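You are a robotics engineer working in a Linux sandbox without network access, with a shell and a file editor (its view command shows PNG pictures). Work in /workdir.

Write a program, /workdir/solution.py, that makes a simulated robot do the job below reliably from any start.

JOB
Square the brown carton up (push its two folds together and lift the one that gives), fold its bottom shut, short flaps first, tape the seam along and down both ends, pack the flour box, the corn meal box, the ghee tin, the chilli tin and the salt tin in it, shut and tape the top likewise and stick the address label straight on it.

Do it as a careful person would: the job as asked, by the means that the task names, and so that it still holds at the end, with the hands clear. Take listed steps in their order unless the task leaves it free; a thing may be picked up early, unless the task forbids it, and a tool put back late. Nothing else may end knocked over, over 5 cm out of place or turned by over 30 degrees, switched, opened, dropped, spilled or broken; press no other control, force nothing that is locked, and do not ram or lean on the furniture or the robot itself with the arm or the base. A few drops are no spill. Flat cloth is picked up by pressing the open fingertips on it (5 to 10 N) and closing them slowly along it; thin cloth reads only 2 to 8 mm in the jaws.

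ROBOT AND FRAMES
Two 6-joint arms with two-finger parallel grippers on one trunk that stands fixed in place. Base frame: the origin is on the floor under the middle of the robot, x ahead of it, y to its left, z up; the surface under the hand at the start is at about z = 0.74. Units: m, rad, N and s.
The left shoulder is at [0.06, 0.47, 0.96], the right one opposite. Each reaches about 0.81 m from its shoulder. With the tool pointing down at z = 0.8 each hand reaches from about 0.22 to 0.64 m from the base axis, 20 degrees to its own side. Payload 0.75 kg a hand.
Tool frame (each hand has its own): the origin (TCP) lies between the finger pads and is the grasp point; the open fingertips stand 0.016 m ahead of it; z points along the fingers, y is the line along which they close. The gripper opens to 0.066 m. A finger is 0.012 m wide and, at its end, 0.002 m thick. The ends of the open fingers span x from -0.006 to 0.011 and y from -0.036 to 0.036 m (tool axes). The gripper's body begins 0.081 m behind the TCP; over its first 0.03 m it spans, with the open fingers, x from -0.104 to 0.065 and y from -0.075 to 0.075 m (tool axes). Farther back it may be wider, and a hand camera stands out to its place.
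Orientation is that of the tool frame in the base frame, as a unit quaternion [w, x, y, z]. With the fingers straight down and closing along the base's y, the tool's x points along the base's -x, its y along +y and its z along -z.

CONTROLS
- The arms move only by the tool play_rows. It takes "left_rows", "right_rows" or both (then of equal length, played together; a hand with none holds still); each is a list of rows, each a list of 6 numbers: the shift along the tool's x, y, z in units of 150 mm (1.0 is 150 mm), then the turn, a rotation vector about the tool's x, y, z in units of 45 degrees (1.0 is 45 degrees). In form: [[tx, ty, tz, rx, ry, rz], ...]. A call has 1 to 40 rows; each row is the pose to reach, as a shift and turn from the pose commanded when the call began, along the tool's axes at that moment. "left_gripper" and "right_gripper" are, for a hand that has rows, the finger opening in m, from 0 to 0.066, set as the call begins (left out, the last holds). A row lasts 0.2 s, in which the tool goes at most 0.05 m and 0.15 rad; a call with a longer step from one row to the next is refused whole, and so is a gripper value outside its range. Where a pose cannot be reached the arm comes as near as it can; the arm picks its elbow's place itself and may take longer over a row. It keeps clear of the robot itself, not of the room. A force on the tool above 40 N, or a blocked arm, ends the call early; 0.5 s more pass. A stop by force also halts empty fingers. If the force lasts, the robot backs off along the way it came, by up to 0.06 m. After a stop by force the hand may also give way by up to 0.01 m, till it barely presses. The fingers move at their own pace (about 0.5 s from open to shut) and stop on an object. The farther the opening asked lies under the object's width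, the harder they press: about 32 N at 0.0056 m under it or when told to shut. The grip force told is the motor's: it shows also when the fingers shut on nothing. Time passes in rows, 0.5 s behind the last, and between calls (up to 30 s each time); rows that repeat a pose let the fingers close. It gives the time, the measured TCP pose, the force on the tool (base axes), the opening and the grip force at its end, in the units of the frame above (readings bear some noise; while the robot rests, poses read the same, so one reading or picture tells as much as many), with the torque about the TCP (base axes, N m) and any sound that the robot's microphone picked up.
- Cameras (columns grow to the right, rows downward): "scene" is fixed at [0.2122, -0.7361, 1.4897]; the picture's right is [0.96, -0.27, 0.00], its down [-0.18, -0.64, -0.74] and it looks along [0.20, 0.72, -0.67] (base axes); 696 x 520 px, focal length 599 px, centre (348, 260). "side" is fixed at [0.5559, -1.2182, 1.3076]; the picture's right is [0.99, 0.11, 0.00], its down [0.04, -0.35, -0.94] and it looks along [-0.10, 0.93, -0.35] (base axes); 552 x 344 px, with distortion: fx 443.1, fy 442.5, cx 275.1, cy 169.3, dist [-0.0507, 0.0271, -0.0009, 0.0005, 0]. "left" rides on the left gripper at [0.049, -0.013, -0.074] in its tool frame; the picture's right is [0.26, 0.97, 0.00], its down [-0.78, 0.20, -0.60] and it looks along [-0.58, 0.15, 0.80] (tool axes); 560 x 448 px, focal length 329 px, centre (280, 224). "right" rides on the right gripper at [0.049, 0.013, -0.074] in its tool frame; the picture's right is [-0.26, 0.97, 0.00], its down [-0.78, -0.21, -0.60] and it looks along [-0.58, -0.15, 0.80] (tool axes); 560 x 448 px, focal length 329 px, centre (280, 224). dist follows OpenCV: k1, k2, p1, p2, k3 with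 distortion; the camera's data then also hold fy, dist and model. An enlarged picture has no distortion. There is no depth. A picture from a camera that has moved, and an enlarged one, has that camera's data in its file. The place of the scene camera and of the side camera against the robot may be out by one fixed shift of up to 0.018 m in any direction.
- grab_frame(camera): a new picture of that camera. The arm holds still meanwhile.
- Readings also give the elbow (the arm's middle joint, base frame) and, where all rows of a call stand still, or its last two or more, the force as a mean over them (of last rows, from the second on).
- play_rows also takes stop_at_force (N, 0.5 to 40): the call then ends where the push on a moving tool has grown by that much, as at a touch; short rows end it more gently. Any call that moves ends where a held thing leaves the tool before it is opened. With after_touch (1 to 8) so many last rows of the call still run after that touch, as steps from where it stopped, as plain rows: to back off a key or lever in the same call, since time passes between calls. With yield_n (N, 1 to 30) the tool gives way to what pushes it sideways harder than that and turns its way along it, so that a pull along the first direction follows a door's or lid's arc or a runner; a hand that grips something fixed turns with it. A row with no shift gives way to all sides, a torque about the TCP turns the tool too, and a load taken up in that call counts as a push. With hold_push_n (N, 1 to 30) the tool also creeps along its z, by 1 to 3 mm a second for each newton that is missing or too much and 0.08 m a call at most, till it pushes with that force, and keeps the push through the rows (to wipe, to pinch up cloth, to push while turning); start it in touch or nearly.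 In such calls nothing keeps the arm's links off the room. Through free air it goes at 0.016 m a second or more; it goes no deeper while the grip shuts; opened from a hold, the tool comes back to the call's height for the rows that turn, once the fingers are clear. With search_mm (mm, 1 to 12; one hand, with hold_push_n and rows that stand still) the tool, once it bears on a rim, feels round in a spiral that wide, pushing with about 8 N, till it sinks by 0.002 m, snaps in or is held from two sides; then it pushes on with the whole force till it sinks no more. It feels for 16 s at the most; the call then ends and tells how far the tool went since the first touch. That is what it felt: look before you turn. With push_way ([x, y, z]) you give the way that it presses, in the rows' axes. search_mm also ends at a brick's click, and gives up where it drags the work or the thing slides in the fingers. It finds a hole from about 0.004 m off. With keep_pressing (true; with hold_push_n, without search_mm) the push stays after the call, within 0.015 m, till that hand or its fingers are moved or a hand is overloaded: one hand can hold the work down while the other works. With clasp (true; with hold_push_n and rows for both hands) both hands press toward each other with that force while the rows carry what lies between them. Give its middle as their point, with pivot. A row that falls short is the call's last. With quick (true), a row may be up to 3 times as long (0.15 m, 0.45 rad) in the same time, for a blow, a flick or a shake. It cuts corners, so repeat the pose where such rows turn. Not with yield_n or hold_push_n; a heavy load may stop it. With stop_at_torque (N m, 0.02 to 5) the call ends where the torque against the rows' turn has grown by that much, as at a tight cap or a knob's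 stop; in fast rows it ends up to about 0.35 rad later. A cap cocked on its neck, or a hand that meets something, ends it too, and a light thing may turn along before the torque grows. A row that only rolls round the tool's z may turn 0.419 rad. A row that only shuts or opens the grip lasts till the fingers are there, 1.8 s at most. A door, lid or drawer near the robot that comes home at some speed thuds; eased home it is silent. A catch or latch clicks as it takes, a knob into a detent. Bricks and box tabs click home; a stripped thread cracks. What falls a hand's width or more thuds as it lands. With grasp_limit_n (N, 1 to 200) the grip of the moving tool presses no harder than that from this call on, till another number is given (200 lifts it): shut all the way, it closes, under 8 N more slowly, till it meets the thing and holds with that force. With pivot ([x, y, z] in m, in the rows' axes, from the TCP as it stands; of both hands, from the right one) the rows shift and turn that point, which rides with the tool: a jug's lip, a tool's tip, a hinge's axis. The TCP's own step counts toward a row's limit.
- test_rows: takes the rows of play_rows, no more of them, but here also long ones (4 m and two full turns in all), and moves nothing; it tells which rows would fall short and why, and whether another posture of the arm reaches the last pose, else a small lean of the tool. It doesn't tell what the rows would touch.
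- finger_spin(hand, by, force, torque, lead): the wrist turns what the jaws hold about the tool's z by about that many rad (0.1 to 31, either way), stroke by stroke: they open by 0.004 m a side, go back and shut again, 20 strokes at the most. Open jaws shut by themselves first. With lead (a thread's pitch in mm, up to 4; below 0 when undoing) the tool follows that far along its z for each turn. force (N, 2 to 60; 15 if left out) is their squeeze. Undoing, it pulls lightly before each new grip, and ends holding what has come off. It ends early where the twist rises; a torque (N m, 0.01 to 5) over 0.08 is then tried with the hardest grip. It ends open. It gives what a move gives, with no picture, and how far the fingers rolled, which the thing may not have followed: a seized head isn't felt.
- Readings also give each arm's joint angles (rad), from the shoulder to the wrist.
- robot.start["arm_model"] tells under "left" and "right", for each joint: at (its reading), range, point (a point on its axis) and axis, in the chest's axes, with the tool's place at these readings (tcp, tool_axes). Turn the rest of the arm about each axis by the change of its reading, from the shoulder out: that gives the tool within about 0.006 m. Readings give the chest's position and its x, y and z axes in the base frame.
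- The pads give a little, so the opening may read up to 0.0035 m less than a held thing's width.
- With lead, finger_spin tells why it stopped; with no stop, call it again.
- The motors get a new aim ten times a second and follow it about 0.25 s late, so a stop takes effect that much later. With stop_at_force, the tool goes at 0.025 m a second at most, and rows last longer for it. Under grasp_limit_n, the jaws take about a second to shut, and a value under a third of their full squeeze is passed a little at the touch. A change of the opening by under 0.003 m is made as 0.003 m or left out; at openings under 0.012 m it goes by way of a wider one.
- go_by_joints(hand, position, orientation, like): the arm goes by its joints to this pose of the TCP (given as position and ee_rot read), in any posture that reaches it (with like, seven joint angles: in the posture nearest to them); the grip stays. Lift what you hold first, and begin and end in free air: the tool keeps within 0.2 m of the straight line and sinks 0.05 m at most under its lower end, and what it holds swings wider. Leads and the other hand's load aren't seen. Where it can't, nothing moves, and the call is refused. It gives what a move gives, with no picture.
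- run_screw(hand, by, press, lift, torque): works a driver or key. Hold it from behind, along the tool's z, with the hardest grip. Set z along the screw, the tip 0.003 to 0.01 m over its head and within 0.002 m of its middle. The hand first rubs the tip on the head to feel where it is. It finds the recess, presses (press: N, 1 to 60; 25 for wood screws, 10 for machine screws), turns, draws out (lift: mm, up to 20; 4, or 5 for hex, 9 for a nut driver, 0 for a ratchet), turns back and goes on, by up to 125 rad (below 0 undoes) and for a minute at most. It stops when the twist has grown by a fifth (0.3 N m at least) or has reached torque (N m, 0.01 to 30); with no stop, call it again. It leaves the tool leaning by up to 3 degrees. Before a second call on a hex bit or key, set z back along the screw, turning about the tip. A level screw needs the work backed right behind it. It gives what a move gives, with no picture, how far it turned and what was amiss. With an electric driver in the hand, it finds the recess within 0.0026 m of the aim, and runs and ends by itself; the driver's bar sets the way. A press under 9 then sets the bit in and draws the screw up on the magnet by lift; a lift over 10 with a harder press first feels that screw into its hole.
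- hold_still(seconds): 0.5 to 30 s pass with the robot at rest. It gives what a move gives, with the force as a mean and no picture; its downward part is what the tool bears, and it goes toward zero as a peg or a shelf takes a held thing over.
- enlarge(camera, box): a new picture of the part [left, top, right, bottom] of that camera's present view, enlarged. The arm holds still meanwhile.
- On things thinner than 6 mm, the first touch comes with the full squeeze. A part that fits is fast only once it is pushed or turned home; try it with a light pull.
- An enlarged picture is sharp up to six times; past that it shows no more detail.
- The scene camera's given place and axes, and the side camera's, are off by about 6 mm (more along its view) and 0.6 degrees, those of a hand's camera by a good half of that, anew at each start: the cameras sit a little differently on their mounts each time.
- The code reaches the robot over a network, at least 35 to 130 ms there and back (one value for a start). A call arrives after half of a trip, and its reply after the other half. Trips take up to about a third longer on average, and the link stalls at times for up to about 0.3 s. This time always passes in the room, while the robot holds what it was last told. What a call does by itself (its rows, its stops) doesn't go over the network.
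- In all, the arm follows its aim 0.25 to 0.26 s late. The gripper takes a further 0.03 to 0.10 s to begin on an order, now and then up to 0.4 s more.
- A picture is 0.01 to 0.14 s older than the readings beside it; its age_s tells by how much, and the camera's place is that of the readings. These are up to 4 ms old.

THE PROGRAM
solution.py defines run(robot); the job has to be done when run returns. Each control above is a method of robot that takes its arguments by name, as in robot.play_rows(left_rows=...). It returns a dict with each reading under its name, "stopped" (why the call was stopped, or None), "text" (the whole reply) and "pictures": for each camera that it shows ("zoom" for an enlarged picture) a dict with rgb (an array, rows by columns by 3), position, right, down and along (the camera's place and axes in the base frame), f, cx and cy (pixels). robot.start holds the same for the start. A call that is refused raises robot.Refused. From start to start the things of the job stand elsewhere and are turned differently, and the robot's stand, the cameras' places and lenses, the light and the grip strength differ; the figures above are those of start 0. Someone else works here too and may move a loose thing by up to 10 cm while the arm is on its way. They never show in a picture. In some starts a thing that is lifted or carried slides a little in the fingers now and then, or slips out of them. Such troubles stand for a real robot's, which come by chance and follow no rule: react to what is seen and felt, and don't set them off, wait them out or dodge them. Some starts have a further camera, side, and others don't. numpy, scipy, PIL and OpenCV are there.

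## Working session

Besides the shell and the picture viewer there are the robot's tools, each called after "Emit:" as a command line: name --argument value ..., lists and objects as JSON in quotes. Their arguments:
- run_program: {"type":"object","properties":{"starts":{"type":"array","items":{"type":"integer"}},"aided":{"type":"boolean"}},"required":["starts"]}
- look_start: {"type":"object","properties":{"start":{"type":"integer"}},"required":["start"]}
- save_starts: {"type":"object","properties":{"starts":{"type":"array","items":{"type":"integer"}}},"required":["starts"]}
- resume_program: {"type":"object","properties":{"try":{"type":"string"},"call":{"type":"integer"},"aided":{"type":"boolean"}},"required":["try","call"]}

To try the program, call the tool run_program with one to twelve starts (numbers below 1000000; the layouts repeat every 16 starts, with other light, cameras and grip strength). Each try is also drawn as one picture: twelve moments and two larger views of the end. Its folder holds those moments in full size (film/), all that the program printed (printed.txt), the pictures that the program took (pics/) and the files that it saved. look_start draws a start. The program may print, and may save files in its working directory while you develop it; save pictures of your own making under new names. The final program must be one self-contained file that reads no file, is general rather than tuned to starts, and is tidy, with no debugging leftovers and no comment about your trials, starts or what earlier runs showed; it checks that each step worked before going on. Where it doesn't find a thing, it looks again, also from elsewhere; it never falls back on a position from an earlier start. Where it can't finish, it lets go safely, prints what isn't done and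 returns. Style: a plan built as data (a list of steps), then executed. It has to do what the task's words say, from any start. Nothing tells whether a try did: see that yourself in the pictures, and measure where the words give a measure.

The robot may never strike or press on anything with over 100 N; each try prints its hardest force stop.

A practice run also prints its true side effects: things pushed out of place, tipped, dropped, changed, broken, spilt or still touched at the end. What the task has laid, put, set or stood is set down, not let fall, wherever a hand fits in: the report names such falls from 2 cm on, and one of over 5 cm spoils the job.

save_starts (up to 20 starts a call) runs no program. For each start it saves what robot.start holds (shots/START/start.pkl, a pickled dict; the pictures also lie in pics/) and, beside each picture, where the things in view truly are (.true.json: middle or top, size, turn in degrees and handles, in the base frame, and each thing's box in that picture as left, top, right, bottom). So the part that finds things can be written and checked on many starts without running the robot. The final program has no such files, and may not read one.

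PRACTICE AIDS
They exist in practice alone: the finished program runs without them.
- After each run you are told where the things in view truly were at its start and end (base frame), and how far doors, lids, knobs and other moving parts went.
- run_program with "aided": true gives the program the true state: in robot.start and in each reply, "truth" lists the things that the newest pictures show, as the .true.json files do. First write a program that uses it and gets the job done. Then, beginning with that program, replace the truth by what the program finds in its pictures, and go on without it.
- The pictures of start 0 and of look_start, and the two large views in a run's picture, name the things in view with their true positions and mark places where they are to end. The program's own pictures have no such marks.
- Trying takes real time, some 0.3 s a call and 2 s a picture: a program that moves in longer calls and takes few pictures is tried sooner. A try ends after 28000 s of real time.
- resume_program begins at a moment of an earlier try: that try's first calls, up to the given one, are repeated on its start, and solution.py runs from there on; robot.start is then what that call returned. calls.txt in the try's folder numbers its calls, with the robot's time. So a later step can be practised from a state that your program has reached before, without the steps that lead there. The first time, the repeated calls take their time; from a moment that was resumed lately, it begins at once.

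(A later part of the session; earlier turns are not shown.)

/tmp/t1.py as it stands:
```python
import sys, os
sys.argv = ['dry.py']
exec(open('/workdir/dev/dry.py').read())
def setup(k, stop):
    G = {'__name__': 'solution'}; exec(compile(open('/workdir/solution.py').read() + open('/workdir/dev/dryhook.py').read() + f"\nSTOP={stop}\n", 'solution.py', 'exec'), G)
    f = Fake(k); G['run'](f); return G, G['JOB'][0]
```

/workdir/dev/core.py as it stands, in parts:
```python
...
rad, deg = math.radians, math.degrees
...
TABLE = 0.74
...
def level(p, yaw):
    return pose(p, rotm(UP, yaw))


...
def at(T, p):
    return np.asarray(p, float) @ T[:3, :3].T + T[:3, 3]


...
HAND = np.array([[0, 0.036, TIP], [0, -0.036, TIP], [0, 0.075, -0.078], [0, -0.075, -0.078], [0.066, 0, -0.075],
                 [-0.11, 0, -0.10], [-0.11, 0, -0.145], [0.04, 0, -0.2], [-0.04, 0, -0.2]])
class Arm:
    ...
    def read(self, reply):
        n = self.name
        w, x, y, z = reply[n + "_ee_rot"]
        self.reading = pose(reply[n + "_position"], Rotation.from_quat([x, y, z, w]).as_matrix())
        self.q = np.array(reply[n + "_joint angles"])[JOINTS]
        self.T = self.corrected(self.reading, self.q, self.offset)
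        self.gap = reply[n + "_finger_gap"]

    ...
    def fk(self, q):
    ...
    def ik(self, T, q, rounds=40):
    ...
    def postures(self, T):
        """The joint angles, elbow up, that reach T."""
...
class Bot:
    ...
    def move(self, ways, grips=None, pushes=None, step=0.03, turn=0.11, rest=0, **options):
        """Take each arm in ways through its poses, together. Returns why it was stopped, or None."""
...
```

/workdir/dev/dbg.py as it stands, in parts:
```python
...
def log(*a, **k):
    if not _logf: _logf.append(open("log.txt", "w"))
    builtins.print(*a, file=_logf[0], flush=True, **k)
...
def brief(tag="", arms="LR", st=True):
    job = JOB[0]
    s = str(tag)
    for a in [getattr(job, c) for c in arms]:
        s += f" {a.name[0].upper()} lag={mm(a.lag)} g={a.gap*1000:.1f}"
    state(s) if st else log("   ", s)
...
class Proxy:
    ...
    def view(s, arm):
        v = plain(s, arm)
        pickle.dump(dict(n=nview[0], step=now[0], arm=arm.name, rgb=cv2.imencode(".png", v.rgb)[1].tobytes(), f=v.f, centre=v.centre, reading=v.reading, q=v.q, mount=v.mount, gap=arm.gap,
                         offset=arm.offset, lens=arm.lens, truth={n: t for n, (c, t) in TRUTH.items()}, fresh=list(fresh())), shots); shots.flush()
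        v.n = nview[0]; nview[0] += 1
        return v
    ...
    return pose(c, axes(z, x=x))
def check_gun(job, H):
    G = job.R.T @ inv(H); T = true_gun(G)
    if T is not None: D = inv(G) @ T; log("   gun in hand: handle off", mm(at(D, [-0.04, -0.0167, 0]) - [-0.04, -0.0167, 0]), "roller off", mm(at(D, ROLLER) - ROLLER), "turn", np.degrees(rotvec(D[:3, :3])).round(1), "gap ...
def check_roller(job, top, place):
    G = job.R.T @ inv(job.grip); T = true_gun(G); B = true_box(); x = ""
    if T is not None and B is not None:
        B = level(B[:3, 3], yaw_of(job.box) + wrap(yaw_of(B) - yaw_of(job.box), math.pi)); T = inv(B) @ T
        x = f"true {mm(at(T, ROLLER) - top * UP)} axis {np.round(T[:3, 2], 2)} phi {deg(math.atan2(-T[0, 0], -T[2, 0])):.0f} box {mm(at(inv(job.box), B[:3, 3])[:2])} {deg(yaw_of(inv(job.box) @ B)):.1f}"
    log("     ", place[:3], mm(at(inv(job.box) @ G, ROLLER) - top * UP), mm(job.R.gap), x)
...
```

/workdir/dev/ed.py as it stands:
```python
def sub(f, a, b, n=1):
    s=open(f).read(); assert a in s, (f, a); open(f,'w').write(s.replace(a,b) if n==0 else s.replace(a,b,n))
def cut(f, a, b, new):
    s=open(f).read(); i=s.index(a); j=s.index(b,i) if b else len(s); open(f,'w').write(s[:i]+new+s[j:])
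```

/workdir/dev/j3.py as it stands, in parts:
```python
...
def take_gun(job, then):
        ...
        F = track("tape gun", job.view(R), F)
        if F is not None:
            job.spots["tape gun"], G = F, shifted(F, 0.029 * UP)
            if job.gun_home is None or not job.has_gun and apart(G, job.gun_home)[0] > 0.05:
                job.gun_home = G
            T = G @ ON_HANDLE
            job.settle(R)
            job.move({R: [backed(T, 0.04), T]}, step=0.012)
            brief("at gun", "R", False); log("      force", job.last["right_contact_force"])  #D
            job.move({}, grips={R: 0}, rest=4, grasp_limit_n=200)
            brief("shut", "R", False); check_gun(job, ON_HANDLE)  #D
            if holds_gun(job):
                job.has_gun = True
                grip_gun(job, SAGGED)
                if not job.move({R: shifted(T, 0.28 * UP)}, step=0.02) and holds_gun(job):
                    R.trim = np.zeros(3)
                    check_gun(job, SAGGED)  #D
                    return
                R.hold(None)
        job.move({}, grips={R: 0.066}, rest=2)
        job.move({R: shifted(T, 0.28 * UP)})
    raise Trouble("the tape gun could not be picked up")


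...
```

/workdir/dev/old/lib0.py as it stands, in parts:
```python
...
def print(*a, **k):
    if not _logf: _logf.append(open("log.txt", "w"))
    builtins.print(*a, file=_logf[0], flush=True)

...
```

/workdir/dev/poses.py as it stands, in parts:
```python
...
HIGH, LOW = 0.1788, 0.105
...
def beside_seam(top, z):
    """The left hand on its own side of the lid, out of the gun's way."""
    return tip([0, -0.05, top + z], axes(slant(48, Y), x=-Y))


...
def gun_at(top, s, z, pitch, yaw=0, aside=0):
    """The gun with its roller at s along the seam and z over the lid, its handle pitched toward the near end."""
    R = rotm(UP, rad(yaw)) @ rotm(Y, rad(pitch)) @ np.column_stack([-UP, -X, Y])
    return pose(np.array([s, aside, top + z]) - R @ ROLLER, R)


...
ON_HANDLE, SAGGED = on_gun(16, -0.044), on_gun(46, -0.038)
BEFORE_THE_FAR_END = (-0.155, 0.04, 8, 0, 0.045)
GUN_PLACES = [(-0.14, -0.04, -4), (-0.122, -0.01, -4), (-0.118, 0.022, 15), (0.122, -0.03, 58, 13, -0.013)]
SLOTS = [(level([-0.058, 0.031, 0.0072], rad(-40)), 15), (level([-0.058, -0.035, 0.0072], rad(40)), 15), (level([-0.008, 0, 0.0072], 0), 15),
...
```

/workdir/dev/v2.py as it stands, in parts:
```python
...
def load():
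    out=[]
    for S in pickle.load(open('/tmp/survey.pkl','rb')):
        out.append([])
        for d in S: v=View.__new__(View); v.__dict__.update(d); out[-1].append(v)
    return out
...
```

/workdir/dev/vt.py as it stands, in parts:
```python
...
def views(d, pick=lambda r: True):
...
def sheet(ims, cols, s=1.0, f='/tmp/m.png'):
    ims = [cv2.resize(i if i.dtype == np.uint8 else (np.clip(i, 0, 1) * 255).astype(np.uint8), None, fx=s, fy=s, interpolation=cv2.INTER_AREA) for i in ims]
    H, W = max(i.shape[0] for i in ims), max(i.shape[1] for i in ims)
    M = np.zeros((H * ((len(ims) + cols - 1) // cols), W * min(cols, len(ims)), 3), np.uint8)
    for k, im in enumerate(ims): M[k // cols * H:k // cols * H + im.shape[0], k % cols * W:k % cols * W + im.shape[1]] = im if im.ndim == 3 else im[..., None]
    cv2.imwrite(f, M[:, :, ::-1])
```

View /tmp/m.png

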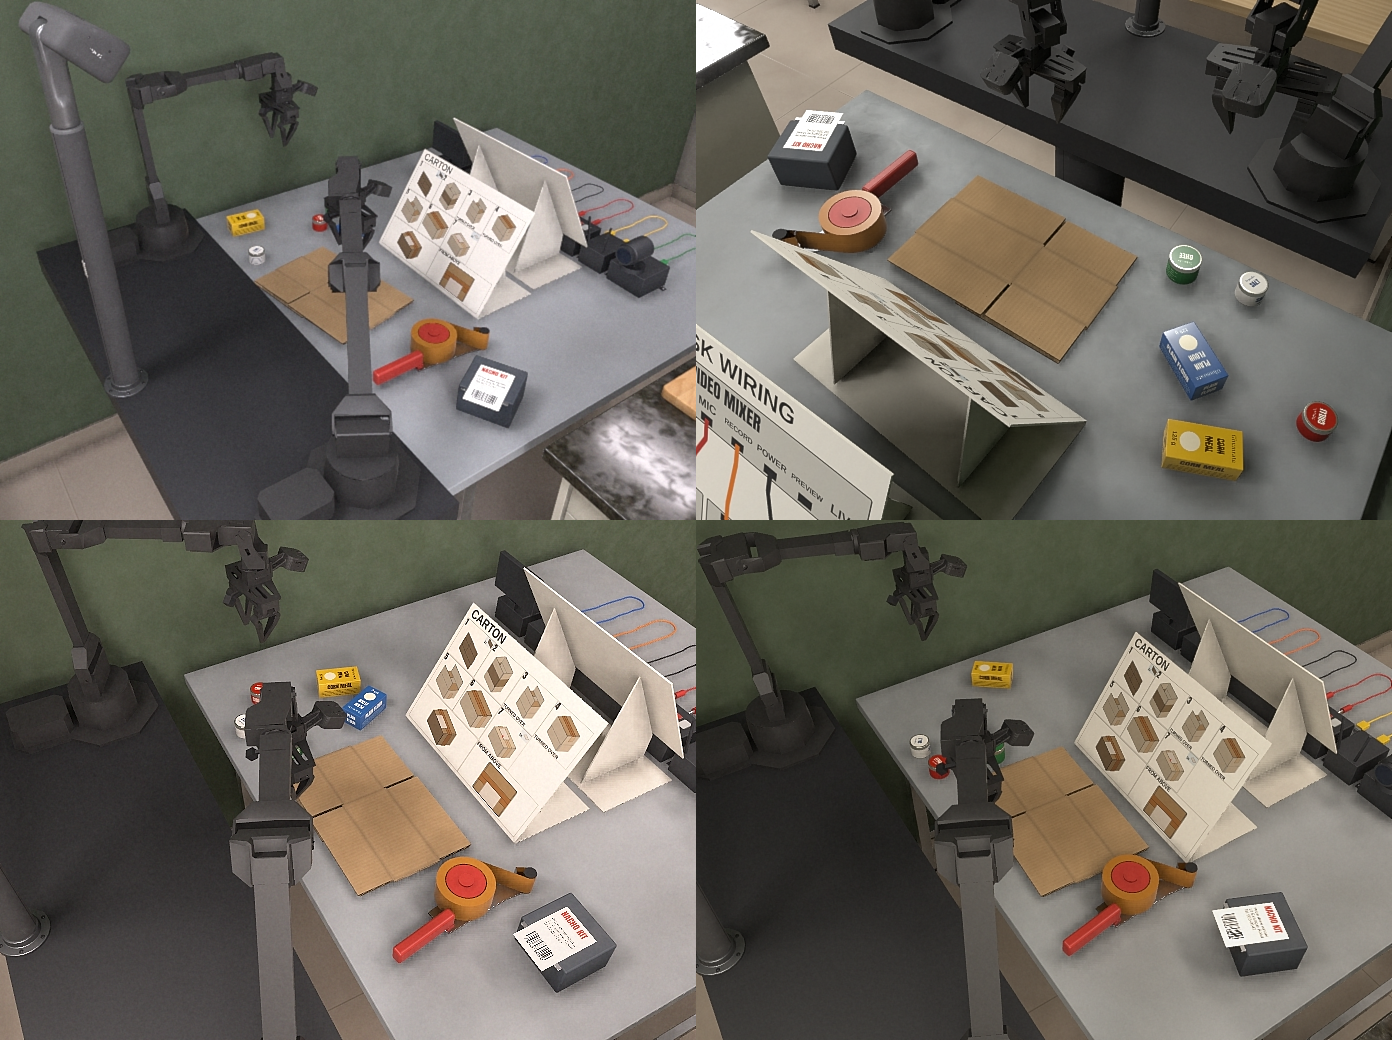

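```bash
cd /workdir; python3 - <<'EOF'
import json, numpy as np
def ray(k,u,v):
    c=json.load(open(f'shots/{k}/pics/000_scene.json')); return np.array(c['position']), np.array(c['along'])+np.array(c['right'])*(u-c['cx'])/c['f']+np.array(c['down'])*(v-c['cy'])/c['f']
for k,u,v in ((3,126,385),(8,1143-696,27),(5,22,945-520)):
    p,d=ray(k,u,v); print(p+d*(0.83-p[2])/d[2])
for u,v in ((65,130),(35,20),(125,50),(110,80)):
    p,d=ray(3,u,v); print(p+d*(0-p[1])/d[1])
EOF
cat > /tmp/t2.py <<'EOF'
exec(open('/tmp/t1.py').read())
G, job = setup(8, 2); globals().update({n: v for n, v in G.items() if n not in ('run',)})
R, L = job.R, job.L
for top, B in ((LOW, level([0.37,0.034,TABLE], rad(144.7))), (HIGH, level([0.358,0.01,TABLE], rad(154.5)))):
    q = np.array([1.7,0.48,1.45,-1.33,0.98,0.59])
    for place in ((0.128, 0.01, 52, 8, -0.008), (0.128, -0.004, 58, 13, -0.01), (0.122, -0.045, 58, 13, -0.013)):
        Gf = B @ gun_at(top, *place); T = Gf @ SAGGED
        q = R.ik(T, q)[0]; F, pts, lines = R.fk(q)
        print(place, q.round(2), 'elbow', pts[2].round(3), 'wrist', pts[4].round(3), 'lump', at(T, HAND[6]).round(3), 'handle end', at(Gf, [-0.154,-0.017,0]).round(3))
    for ql in L.postures(B @ beside_seam(top, 0)): print('left', ql.round(2), L.fk(ql)[1][[2,4]].round(3).tolist())
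EOF
python3 /tmp/t2.py; tail -3 /workdir/runs/100_start8/calls.txt; grep -n STOPPED /workdir/runs/100_start8/log.txt
```

```text
[-0.21080678  0.02042086  0.83      ]
[-0.27822587 -0.0201581   0.83      ]
[-0.2111817  -0.02384537  0.83      ]
[-0.21379093  0.          1.41641325]
[-0.21862271  0.          1.59264293]
[-0.09433133  0.          1.52549746]
[-0.12713103  0.          1.482313  ]
(0.128, 0.01, 52, 8, -0.008) [ 1.68  1.06  0.4  -1.07  1.35  0.26] elbow [ 0.029 -0.181  1.054] wrist [-0.002  0.116  1.087] lump [0.025 0.233 1.11 ] handle end [0.082 0.212 1.063]
(0.128, -0.004, 58, 13, -0.01) [ 1.71  0.96  0.73 -1.2   1.23  0.4 ] elbow [ 0.02  -0.192  1.082] wrist [-0.022  0.102  1.046] lump [-0.006  0.223  1.066] handle end [0.056 0.204 1.025]
(0.122, -0.045, 58, 13, -0.013) [ 1.7   1.    0.8  -1.24  1.18  0.51] elbow [ 0.023 -0.188  1.073] wrist [-0.015  0.101  1.005] lump [0.    0.222 1.025] handle end [0.063 0.203 0.984]
left [ 0.55  0.74  1.36 -2.25 -1.27  1.12] [[0.271, 0.341, 1.14], [0.492, 0.206, 0.989]]
left [ 0.55  0.74  1.36  0.89  1.27 -2.02] [[0.271, 0.341, 1.141], [0.491, 0.206, 0.989]]
(0.128, 0.01, 52, 8, -0.008) [ 1.74  0.54  1.12 -1.11  1.16  0.39] elbow [ 0.026 -0.268  1.187] wrist [-0.023  0.027  1.161] lump [-0.016  0.148  1.184] handle end [0.044 0.136 1.136]
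(0.128, -0.004, 58, 13, -0.01) [ 1.78  0.51  1.3  -1.25  1.09  0.48] elbow [ 0.02  -0.275  1.192] wrist [-0.04   0.011  1.12 ] lump [-0.045  0.132  1.14 ] handle end [0.02  0.124 1.099]
(0.122, -0.045, 58, 13, -0.013) [ 1.76  0.55  1.37 -1.31  1.04  0.61] elbow [ 0.021 -0.265  1.184] wrist [-0.033  0.011  1.079] lump [-0.038  0.132  1.099] handle end [0.026 0.125 1.058]
left [ 0.61  0.52  1.48 -2.22 -1.17  1.33] [[0.225, 0.355, 1.19], [0.449, 0.2, 1.063]]
left [ 0.61  0.52  1.48  0.92  1.17 -1.81] [[0.225, 0.355, 1.19], [0.448, 0.2, 1.063]]
545 1131.8 s play_rows
546 1135.2 s play_rows
547 1136.3 s play_rows
148:      STOPPED stopped in row 8 (left hand): the held thing left the tool; the commanded pose is now the measured one 708.4
244:      STOPPED stopped in row 3 (right hand): the force on the tool passed its limit at 40 N (the readings are from after the 1136.3
```

```bash
cd /workdir/dev; cat vt.py | head -40; ./lg 100_start13 | sed -n '/== 7/,$p' | tail -75 | grep -v "^  File\|^    [a-z~^]*(\|~~~" | cut -c1-150 | grep -v "spot\|track\|watch\|at gun\|force\|shut R"
```

```text
import pickle, glob, json, sys, time
for f in ('core', 'vis'): exec(open(f'/workdir/dev/{f}.py').read())
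def use(*fs):
    for f in fs: exec(open(f'/workdir/dev/{f}.py').read(), globals())
np.set_printoptions(precision=3, suppress=True, linewidth=200)
def mm(v): return str(np.round(np.asarray(v) * 1000).astype(int).tolist()).replace(', ', ',')
def log(*a, **k): pass
def runs(p): return sorted(glob.glob(f'/workdir/runs/{p}*'), key=lambda d: (d.split('_')[0], int(d.split('start')[1])))
def views(d, pick=lambda r: True):
    if '/' not in d: d = runs(d)[0]
    f = open(d + '/views.pkl', 'rb'); arms = {}
    for v in pickle.load(f):
        a = Arm.__new__(Arm); a.__dict__.update(v); arms[a.name] = a
    out = []
    while True:
        try: r = pickle.load(f)
        except EOFError: break
        if not pick(r): continue
        a = arms[r['arm']]; a.reading, a.q, a.offset, a.lens, a.gap = r['reading'], r['q'], r['offset'], r['lens'], r['gap']
        a.T = a.corrected(a.reading, a.q, a.offset)
        C = r['reading'] @ r['mount']
        v = View(dict(rgb=cv2.imdecode(np.frombuffer(r['rgb'], np.uint8), 1), f=r['f'], cx=r['centre'][0], cy=r['centre'][1], position=C[:3, 3], right=C[:3, 0], down=C[:3, 1], along=C[:3, 2]), a)
        v.n, v.step, v.truth, v.fresh, v.T = r['n'], r['step'], r['truth'], r['fresh'], a.T; out.append(v)
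    return out
def draw(view, solids, col=(0, 255, 0), im=None, k=1):
    im = cv2.resize(view.rgb, None, fx=k, fy=k, interpolation=cv2.INTER_CUBIC) if im is None else im
    u = view.pixels(np.concatenate(solids)); i, j, t, n = view.outline(solids, None, 3)
    for p in u[i] * (1 - t) + u[j] * t: cv2.circle(im, tuple(np.round(((p + 0.5) * k - 0.5) * 4).astype(int).tolist()), 2, col, -1, cv2.LINE_AA, 2)
    return im
def crop(view, im, p, r, size=200, k=1):
    u = (view.pixels(np.asarray(p)) + 0.5) * k - 0.5; s = size / (2 * k * r * view.f / np.linalg.norm(p - view.camera[:3, 3]))
    return cv2.warpAffine(im, np.array([[s, 0, size / 2 - s * u[0]], [0, s, size / 2 - s * u[1]]]), (size, size), flags=cv2.INTER_CUBIC)
def sheet(ims, cols, s=1.0, f='/tmp/m.png'):
    ims = [cv2.resize(i if i.dtype == np.uint8 else (np.clip(i, 0, 1) * 255).astype(np.uint8), None, fx=s, fy=s, interpolation=cv2.INTER_AREA) for i in ims]
    H, W = max(i.shape[0] for i in ims), max(i.shape[1] for i in ims)
    M = np.zeros((H * ((len(ims) + cols - 1) // cols), W * min(cols, len(ims)), 3), np.uint8)
    for k, im in enumerate(ims): M[k // cols * H:k // cols * H + im.shape[0], k % cols * W:k % cols * W + im.shape[1]] = im if im.ndim == 3 else im[..., None]
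    cv2.imwrite(f, M[:, :, ::-1])
      (-0.118, 0.022, 15) [-109,-5,29] 22 true [-124,17,27] axis [-0.06  0.99  0.12] phi 18 box [1,3] -0.2
      (-0.095, 0.016, 16) [-88,2,15] 22 true [-103,23,14] axis [-0.05  0.99  0.14] phi 19 box [1,3] -0.2
      (-0.045, 0.016, 12) [-50,7,16] 22 true [-66,30,15] axis [-0.07  0.99  0.16] phi 17 box [1,3] -0.2
    beside L[-1,-2,-3] g=49.9 Bb=90 C[338,-85,866] y-24 t90 Fb=90 L=89 Lb=90 Rb=90
   box off by [4,0] 0.2
     Bb=90 C[338,-85,866] y-24 t90 Fb=90 L=89 Lb=90 Rb=90
      heard snap 654.9
      (0.1, 0.016, 32) [107,8,14] 22 true [89,31,17] axis [-0.02  0.99  0.16] phi 36 box [4,1] -0.2
      (0.128, 0.01, 52) [136,-3,6] 22 true [130,22,1] axis [-0.06  0.99  0.09] phi 50 box [4,1] -0.2
      (0.128, -0.004, 58) [120,-8,-1] 22 true [120,22,-14] axis [-0.06  1.    0.05] phi 55 box [4,1] -0.2
      (0.122, 0, 58) [104,-10,5] 23 true [121,31,-19] axis [ 0.08  1.   -0.  ] phi 51 box [0,1] -0.2
      (0.122, -0.045, 58) [101,-10,-34] 24 true [121,36,-61] axis [ 0.15  0.99 -0.02] phi 50 box [-1,2] -0.2
      (0.14, -0.04, 58) [141,-1,-32] 24 true [160,45,-58] axis [ 0.1   0.99 -0.02] phi 50 box [-1,1] -0.2
    away R[0,2,-11] g=23.9 Bb=90 C[346,-88,866] y-24 t90 Fb=53 L=92 Lb=90 Rb=90
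   gun in hand: handle off [-2,-10,5] roller off [-13,-36,42] turn [ 11.  -15.   -7.1] gap 24
    gun down R[3,-1,0] g=21.8
   gun in hand: handle off [4,-2,0] roller off [2,-14,1] turn [ 0.  -0.2 -3.6] gap 22
   measure [376,-19] [156.8  85.1  92.3  90.   90.   -0.6] 0.76 266 views 60
   box off by [3,4] 0.8
     Bb=53 C[343,-93,866] y-24 t90 Fb=53 L=90 Lb=90 Rb=90
   taped? True [np.float64(0.0), np.float64(0.0)] 0.0 [85. 92. 90. 90.]
   CHECK FAILED tape the bottom
   gun in hand: handle off [-5,-2,-2] roller off [-5,-2,-4] turn [-0.1  0.5 -0.2] gap 22
   gun in hand: handle off [0,-1,-2] roller off [0,-1,0] turn [-4.  -0.1 -0. ] gap 22
    pressed L[0,-3,1] g=34.6 Bb=90 C[343,-92,866] y-24 t90 Fb=90 L=90 Lb=90 Rb=90
   box off by [3,2] 0.9
     Bb=90 C[343,-92,866] y-24 t90 Fb=90 L=90 Lb=90 Rb=90
   gun in hand: handle off [3,-2,1] roller off [3,-2,1] turn [ 1.  -0.2  0.2] gap 22
      (-0.1216, -0.055, -4) [-119,-1,-50] 22 true [-122,-5,-55] axis [-0.  1.  0.] phi -4 box [2,3] -0.9
      (-0.1216, -0.055, -4) [-98,-5,-48] 23 true [-123,2,-59] axis [-0.14  0.99  0.03] phi 1 box [2,3] -0.9
      heard rip 749.2
      (-0.1216, -0.04, -4) [-95,-10,-26] 23 true [-122,3,-36] axis [-0.17  0.98  0.05] phi 1 box [2,3] -0.9
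      heard rip 750.7
      (-0.1216, -0.01, -4) [-95,-11,5] 23 true [-124,2,-6] axis [-0.14  0.99  0.05] phi 2 box [2,3] -0.9
      (-0.122, -0.002, 2) [-91,-14,12] 23 true [-121,1,5] axis [-0.13  0.99  0.07] phi 7 box [2,3] -0.9
      heard rip 754.2
      (-0.118, 0.022, 15) [-109,-5,30] 22 true [-122,9,27] axis [-0.04  1.    0.09] phi 18 box [2,3] -0.9
      (-0.095, 0.016, 16) [-86,-2,16] 22 true [-99,13,14] axis [-0.05  0.99  0.11] phi 18 box [2,3] -0.9
      (-0.045, 0.016, 12) [-51,6,17] 22 true [-64,21,14] axis [-0.07  0.99  0.12] phi 16 box [2,3] -0.9
    beside L[-2,-2,-3] g=50.2 Bb=90 C[343,-92,866] y-24 t90 Fb=90 L=90 Lb=90 Rb=90
   box off by [3,2] 0.9
     Bb=90 C[343,-92,866] y-24 t90 Fb=90 L=90 Lb=90 Rb=90
      heard snap 773.2
      (0.1, 0.016, 32) [108,4,14] 22 true [96,21,14] axis [-0.02  0.99  0.12] phi 34 box [2,3] -0.9
      (0.128, 0.01, 52) [135,-5,4] 22 true [130,10,0] axis [-0.08  1.    0.05] phi 51 box [2,3] -0.9
      (0.128, -0.004, 58) [123,-10,0] 22 true [121,12,-9] axis [-0.13  0.99  0.05] phi 56 box [2,3] -0.9
      (0.122, 0, 58) [107,-11,9] 23 true [120,19,-14] axis [-0.    1.   -0.02] phi 52 box [2,3] -0.9
      (0.122, -0.045, 58) [107,-13,-33] 23 true [121,19,-58] axis [ 0.01  1.   -0.02] phi 51 box [2,3] -0.9
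      (0.14, -0.04, 58) [139,-1,-32] 23 true [151,33,-56] axis [ 0.    1.   -0.02] phi 51 box [2,3] -0.9
    away R[-1,-2,-11] g=23.1 Bb=90 C[343,-92,866] y-24 t90 Fb=90 L=90 Lb=90 Rb=90
   gun in hand: handle off [-1,-9,3] roller off [-8,-30,31] turn [  9.1 -11.   -6.1] gap 23
    gun down R[1,0,0] g=21.8
   gun in hand: handle off [3,-2,0] roller off [1,-12,-1] turn [-0.   0.1 -3.3] gap 22
   measure [376,-19] [157.   87.   87.9  90.   90.   -0.1] 0.94 312 views 66
   box off by [3,3] 1.0
     Bb=90 C[343,-92,866] y-24 t90 Fb=90 L=90 Lb=90 Rb=90
   taped? True [np.float64(0.05), np.float64(0.05)] 0.0 [87. 88. 90. 90.]
   CHECK FAILED tape the bottom
Traceback (most recent call last):
<run_path>.Trouble: it did not come out right
```

```bash
cd /workdir/dev; cat > /tmp/v.py <<'EOF'
exec(open('/workdir/dev/vt.py').read())
V = views('/workdir/runs/100_start13', lambda r: r['n'] in (55,56,60,61,66,67))
sheet([v.rgb for v in V], 2, 0.9)
EOF
python3 /tmp/v.py; ls /workdir/runs/100_start13/film
```

```text
00_0s.png
01_39s.png
02_71s.png
03_118s.png
04_156s.png
05_198s.png
06_249s.png
07_312s.png
08_393s.png
09_543s.png
10_671s.png
11_816s.png
```

View /tmp/m.png

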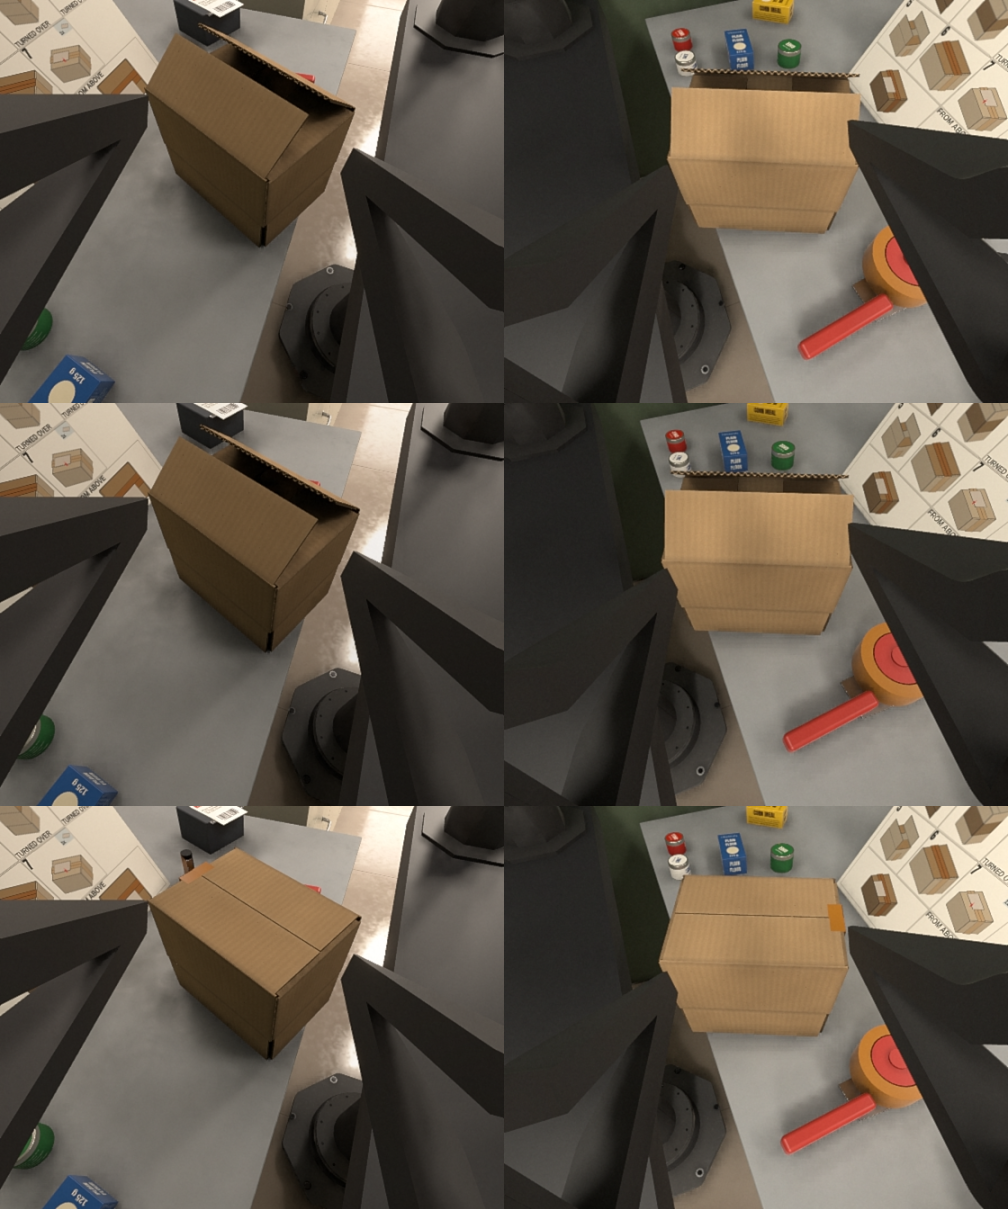

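```bash
cd /workdir/dev; cat > /tmp/e.py <<'EOF'
exec(open('ed.py').read())
sub('j3.py', '''            brief("at gun", "R", False); log("      force", job.last["right_contact_force"])  #D
            job.move({}, grips={R: 0}, rest=4, grasp_limit_n=200)
''', '''            job.move({}, grips={R: 0}, rest=6, grasp_limit_n=11)
''')
sub('j3.py', '''                    R.trim = np.zeros(3)
                    check_gun''', '''                    job.move({}, grips={R: 0}, rest=3, grasp_limit_n=200)
                    log("      grip force", job.last["right_gripper_force"])  #D
                    R.trim = np.zeros(3)
                    check_gun''')
sub('poses.py', '(-0.118, 0.022, 15), (0.122', '(-0.118, 0.022, 15), (0.1, 0.016, 32), (0.115, 0.014, 42, 8, -0.008),\n              (0.122')
sub('dbg.py', 'def check_gun(job, H):\n', 'def check_gun(job, H):\n    if globals().get("GUNVIEWS"): job.view(job.R)\n')
sub('dbg.py', 'def check_roller(job, top, place):\n', 'def check_roller(job, top, place):\n    if globals().get("GUNVIEWS"): job.view(job.R)\n')
EOF
python3 /tmp/e.py; ./b; ./dr | grep -v "15 park"; ./b STOP=7 GUNVIEWS=True 'PLAN[7] = PLAN[7]._replace(tries=1)'
```

```text
(no output)
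```

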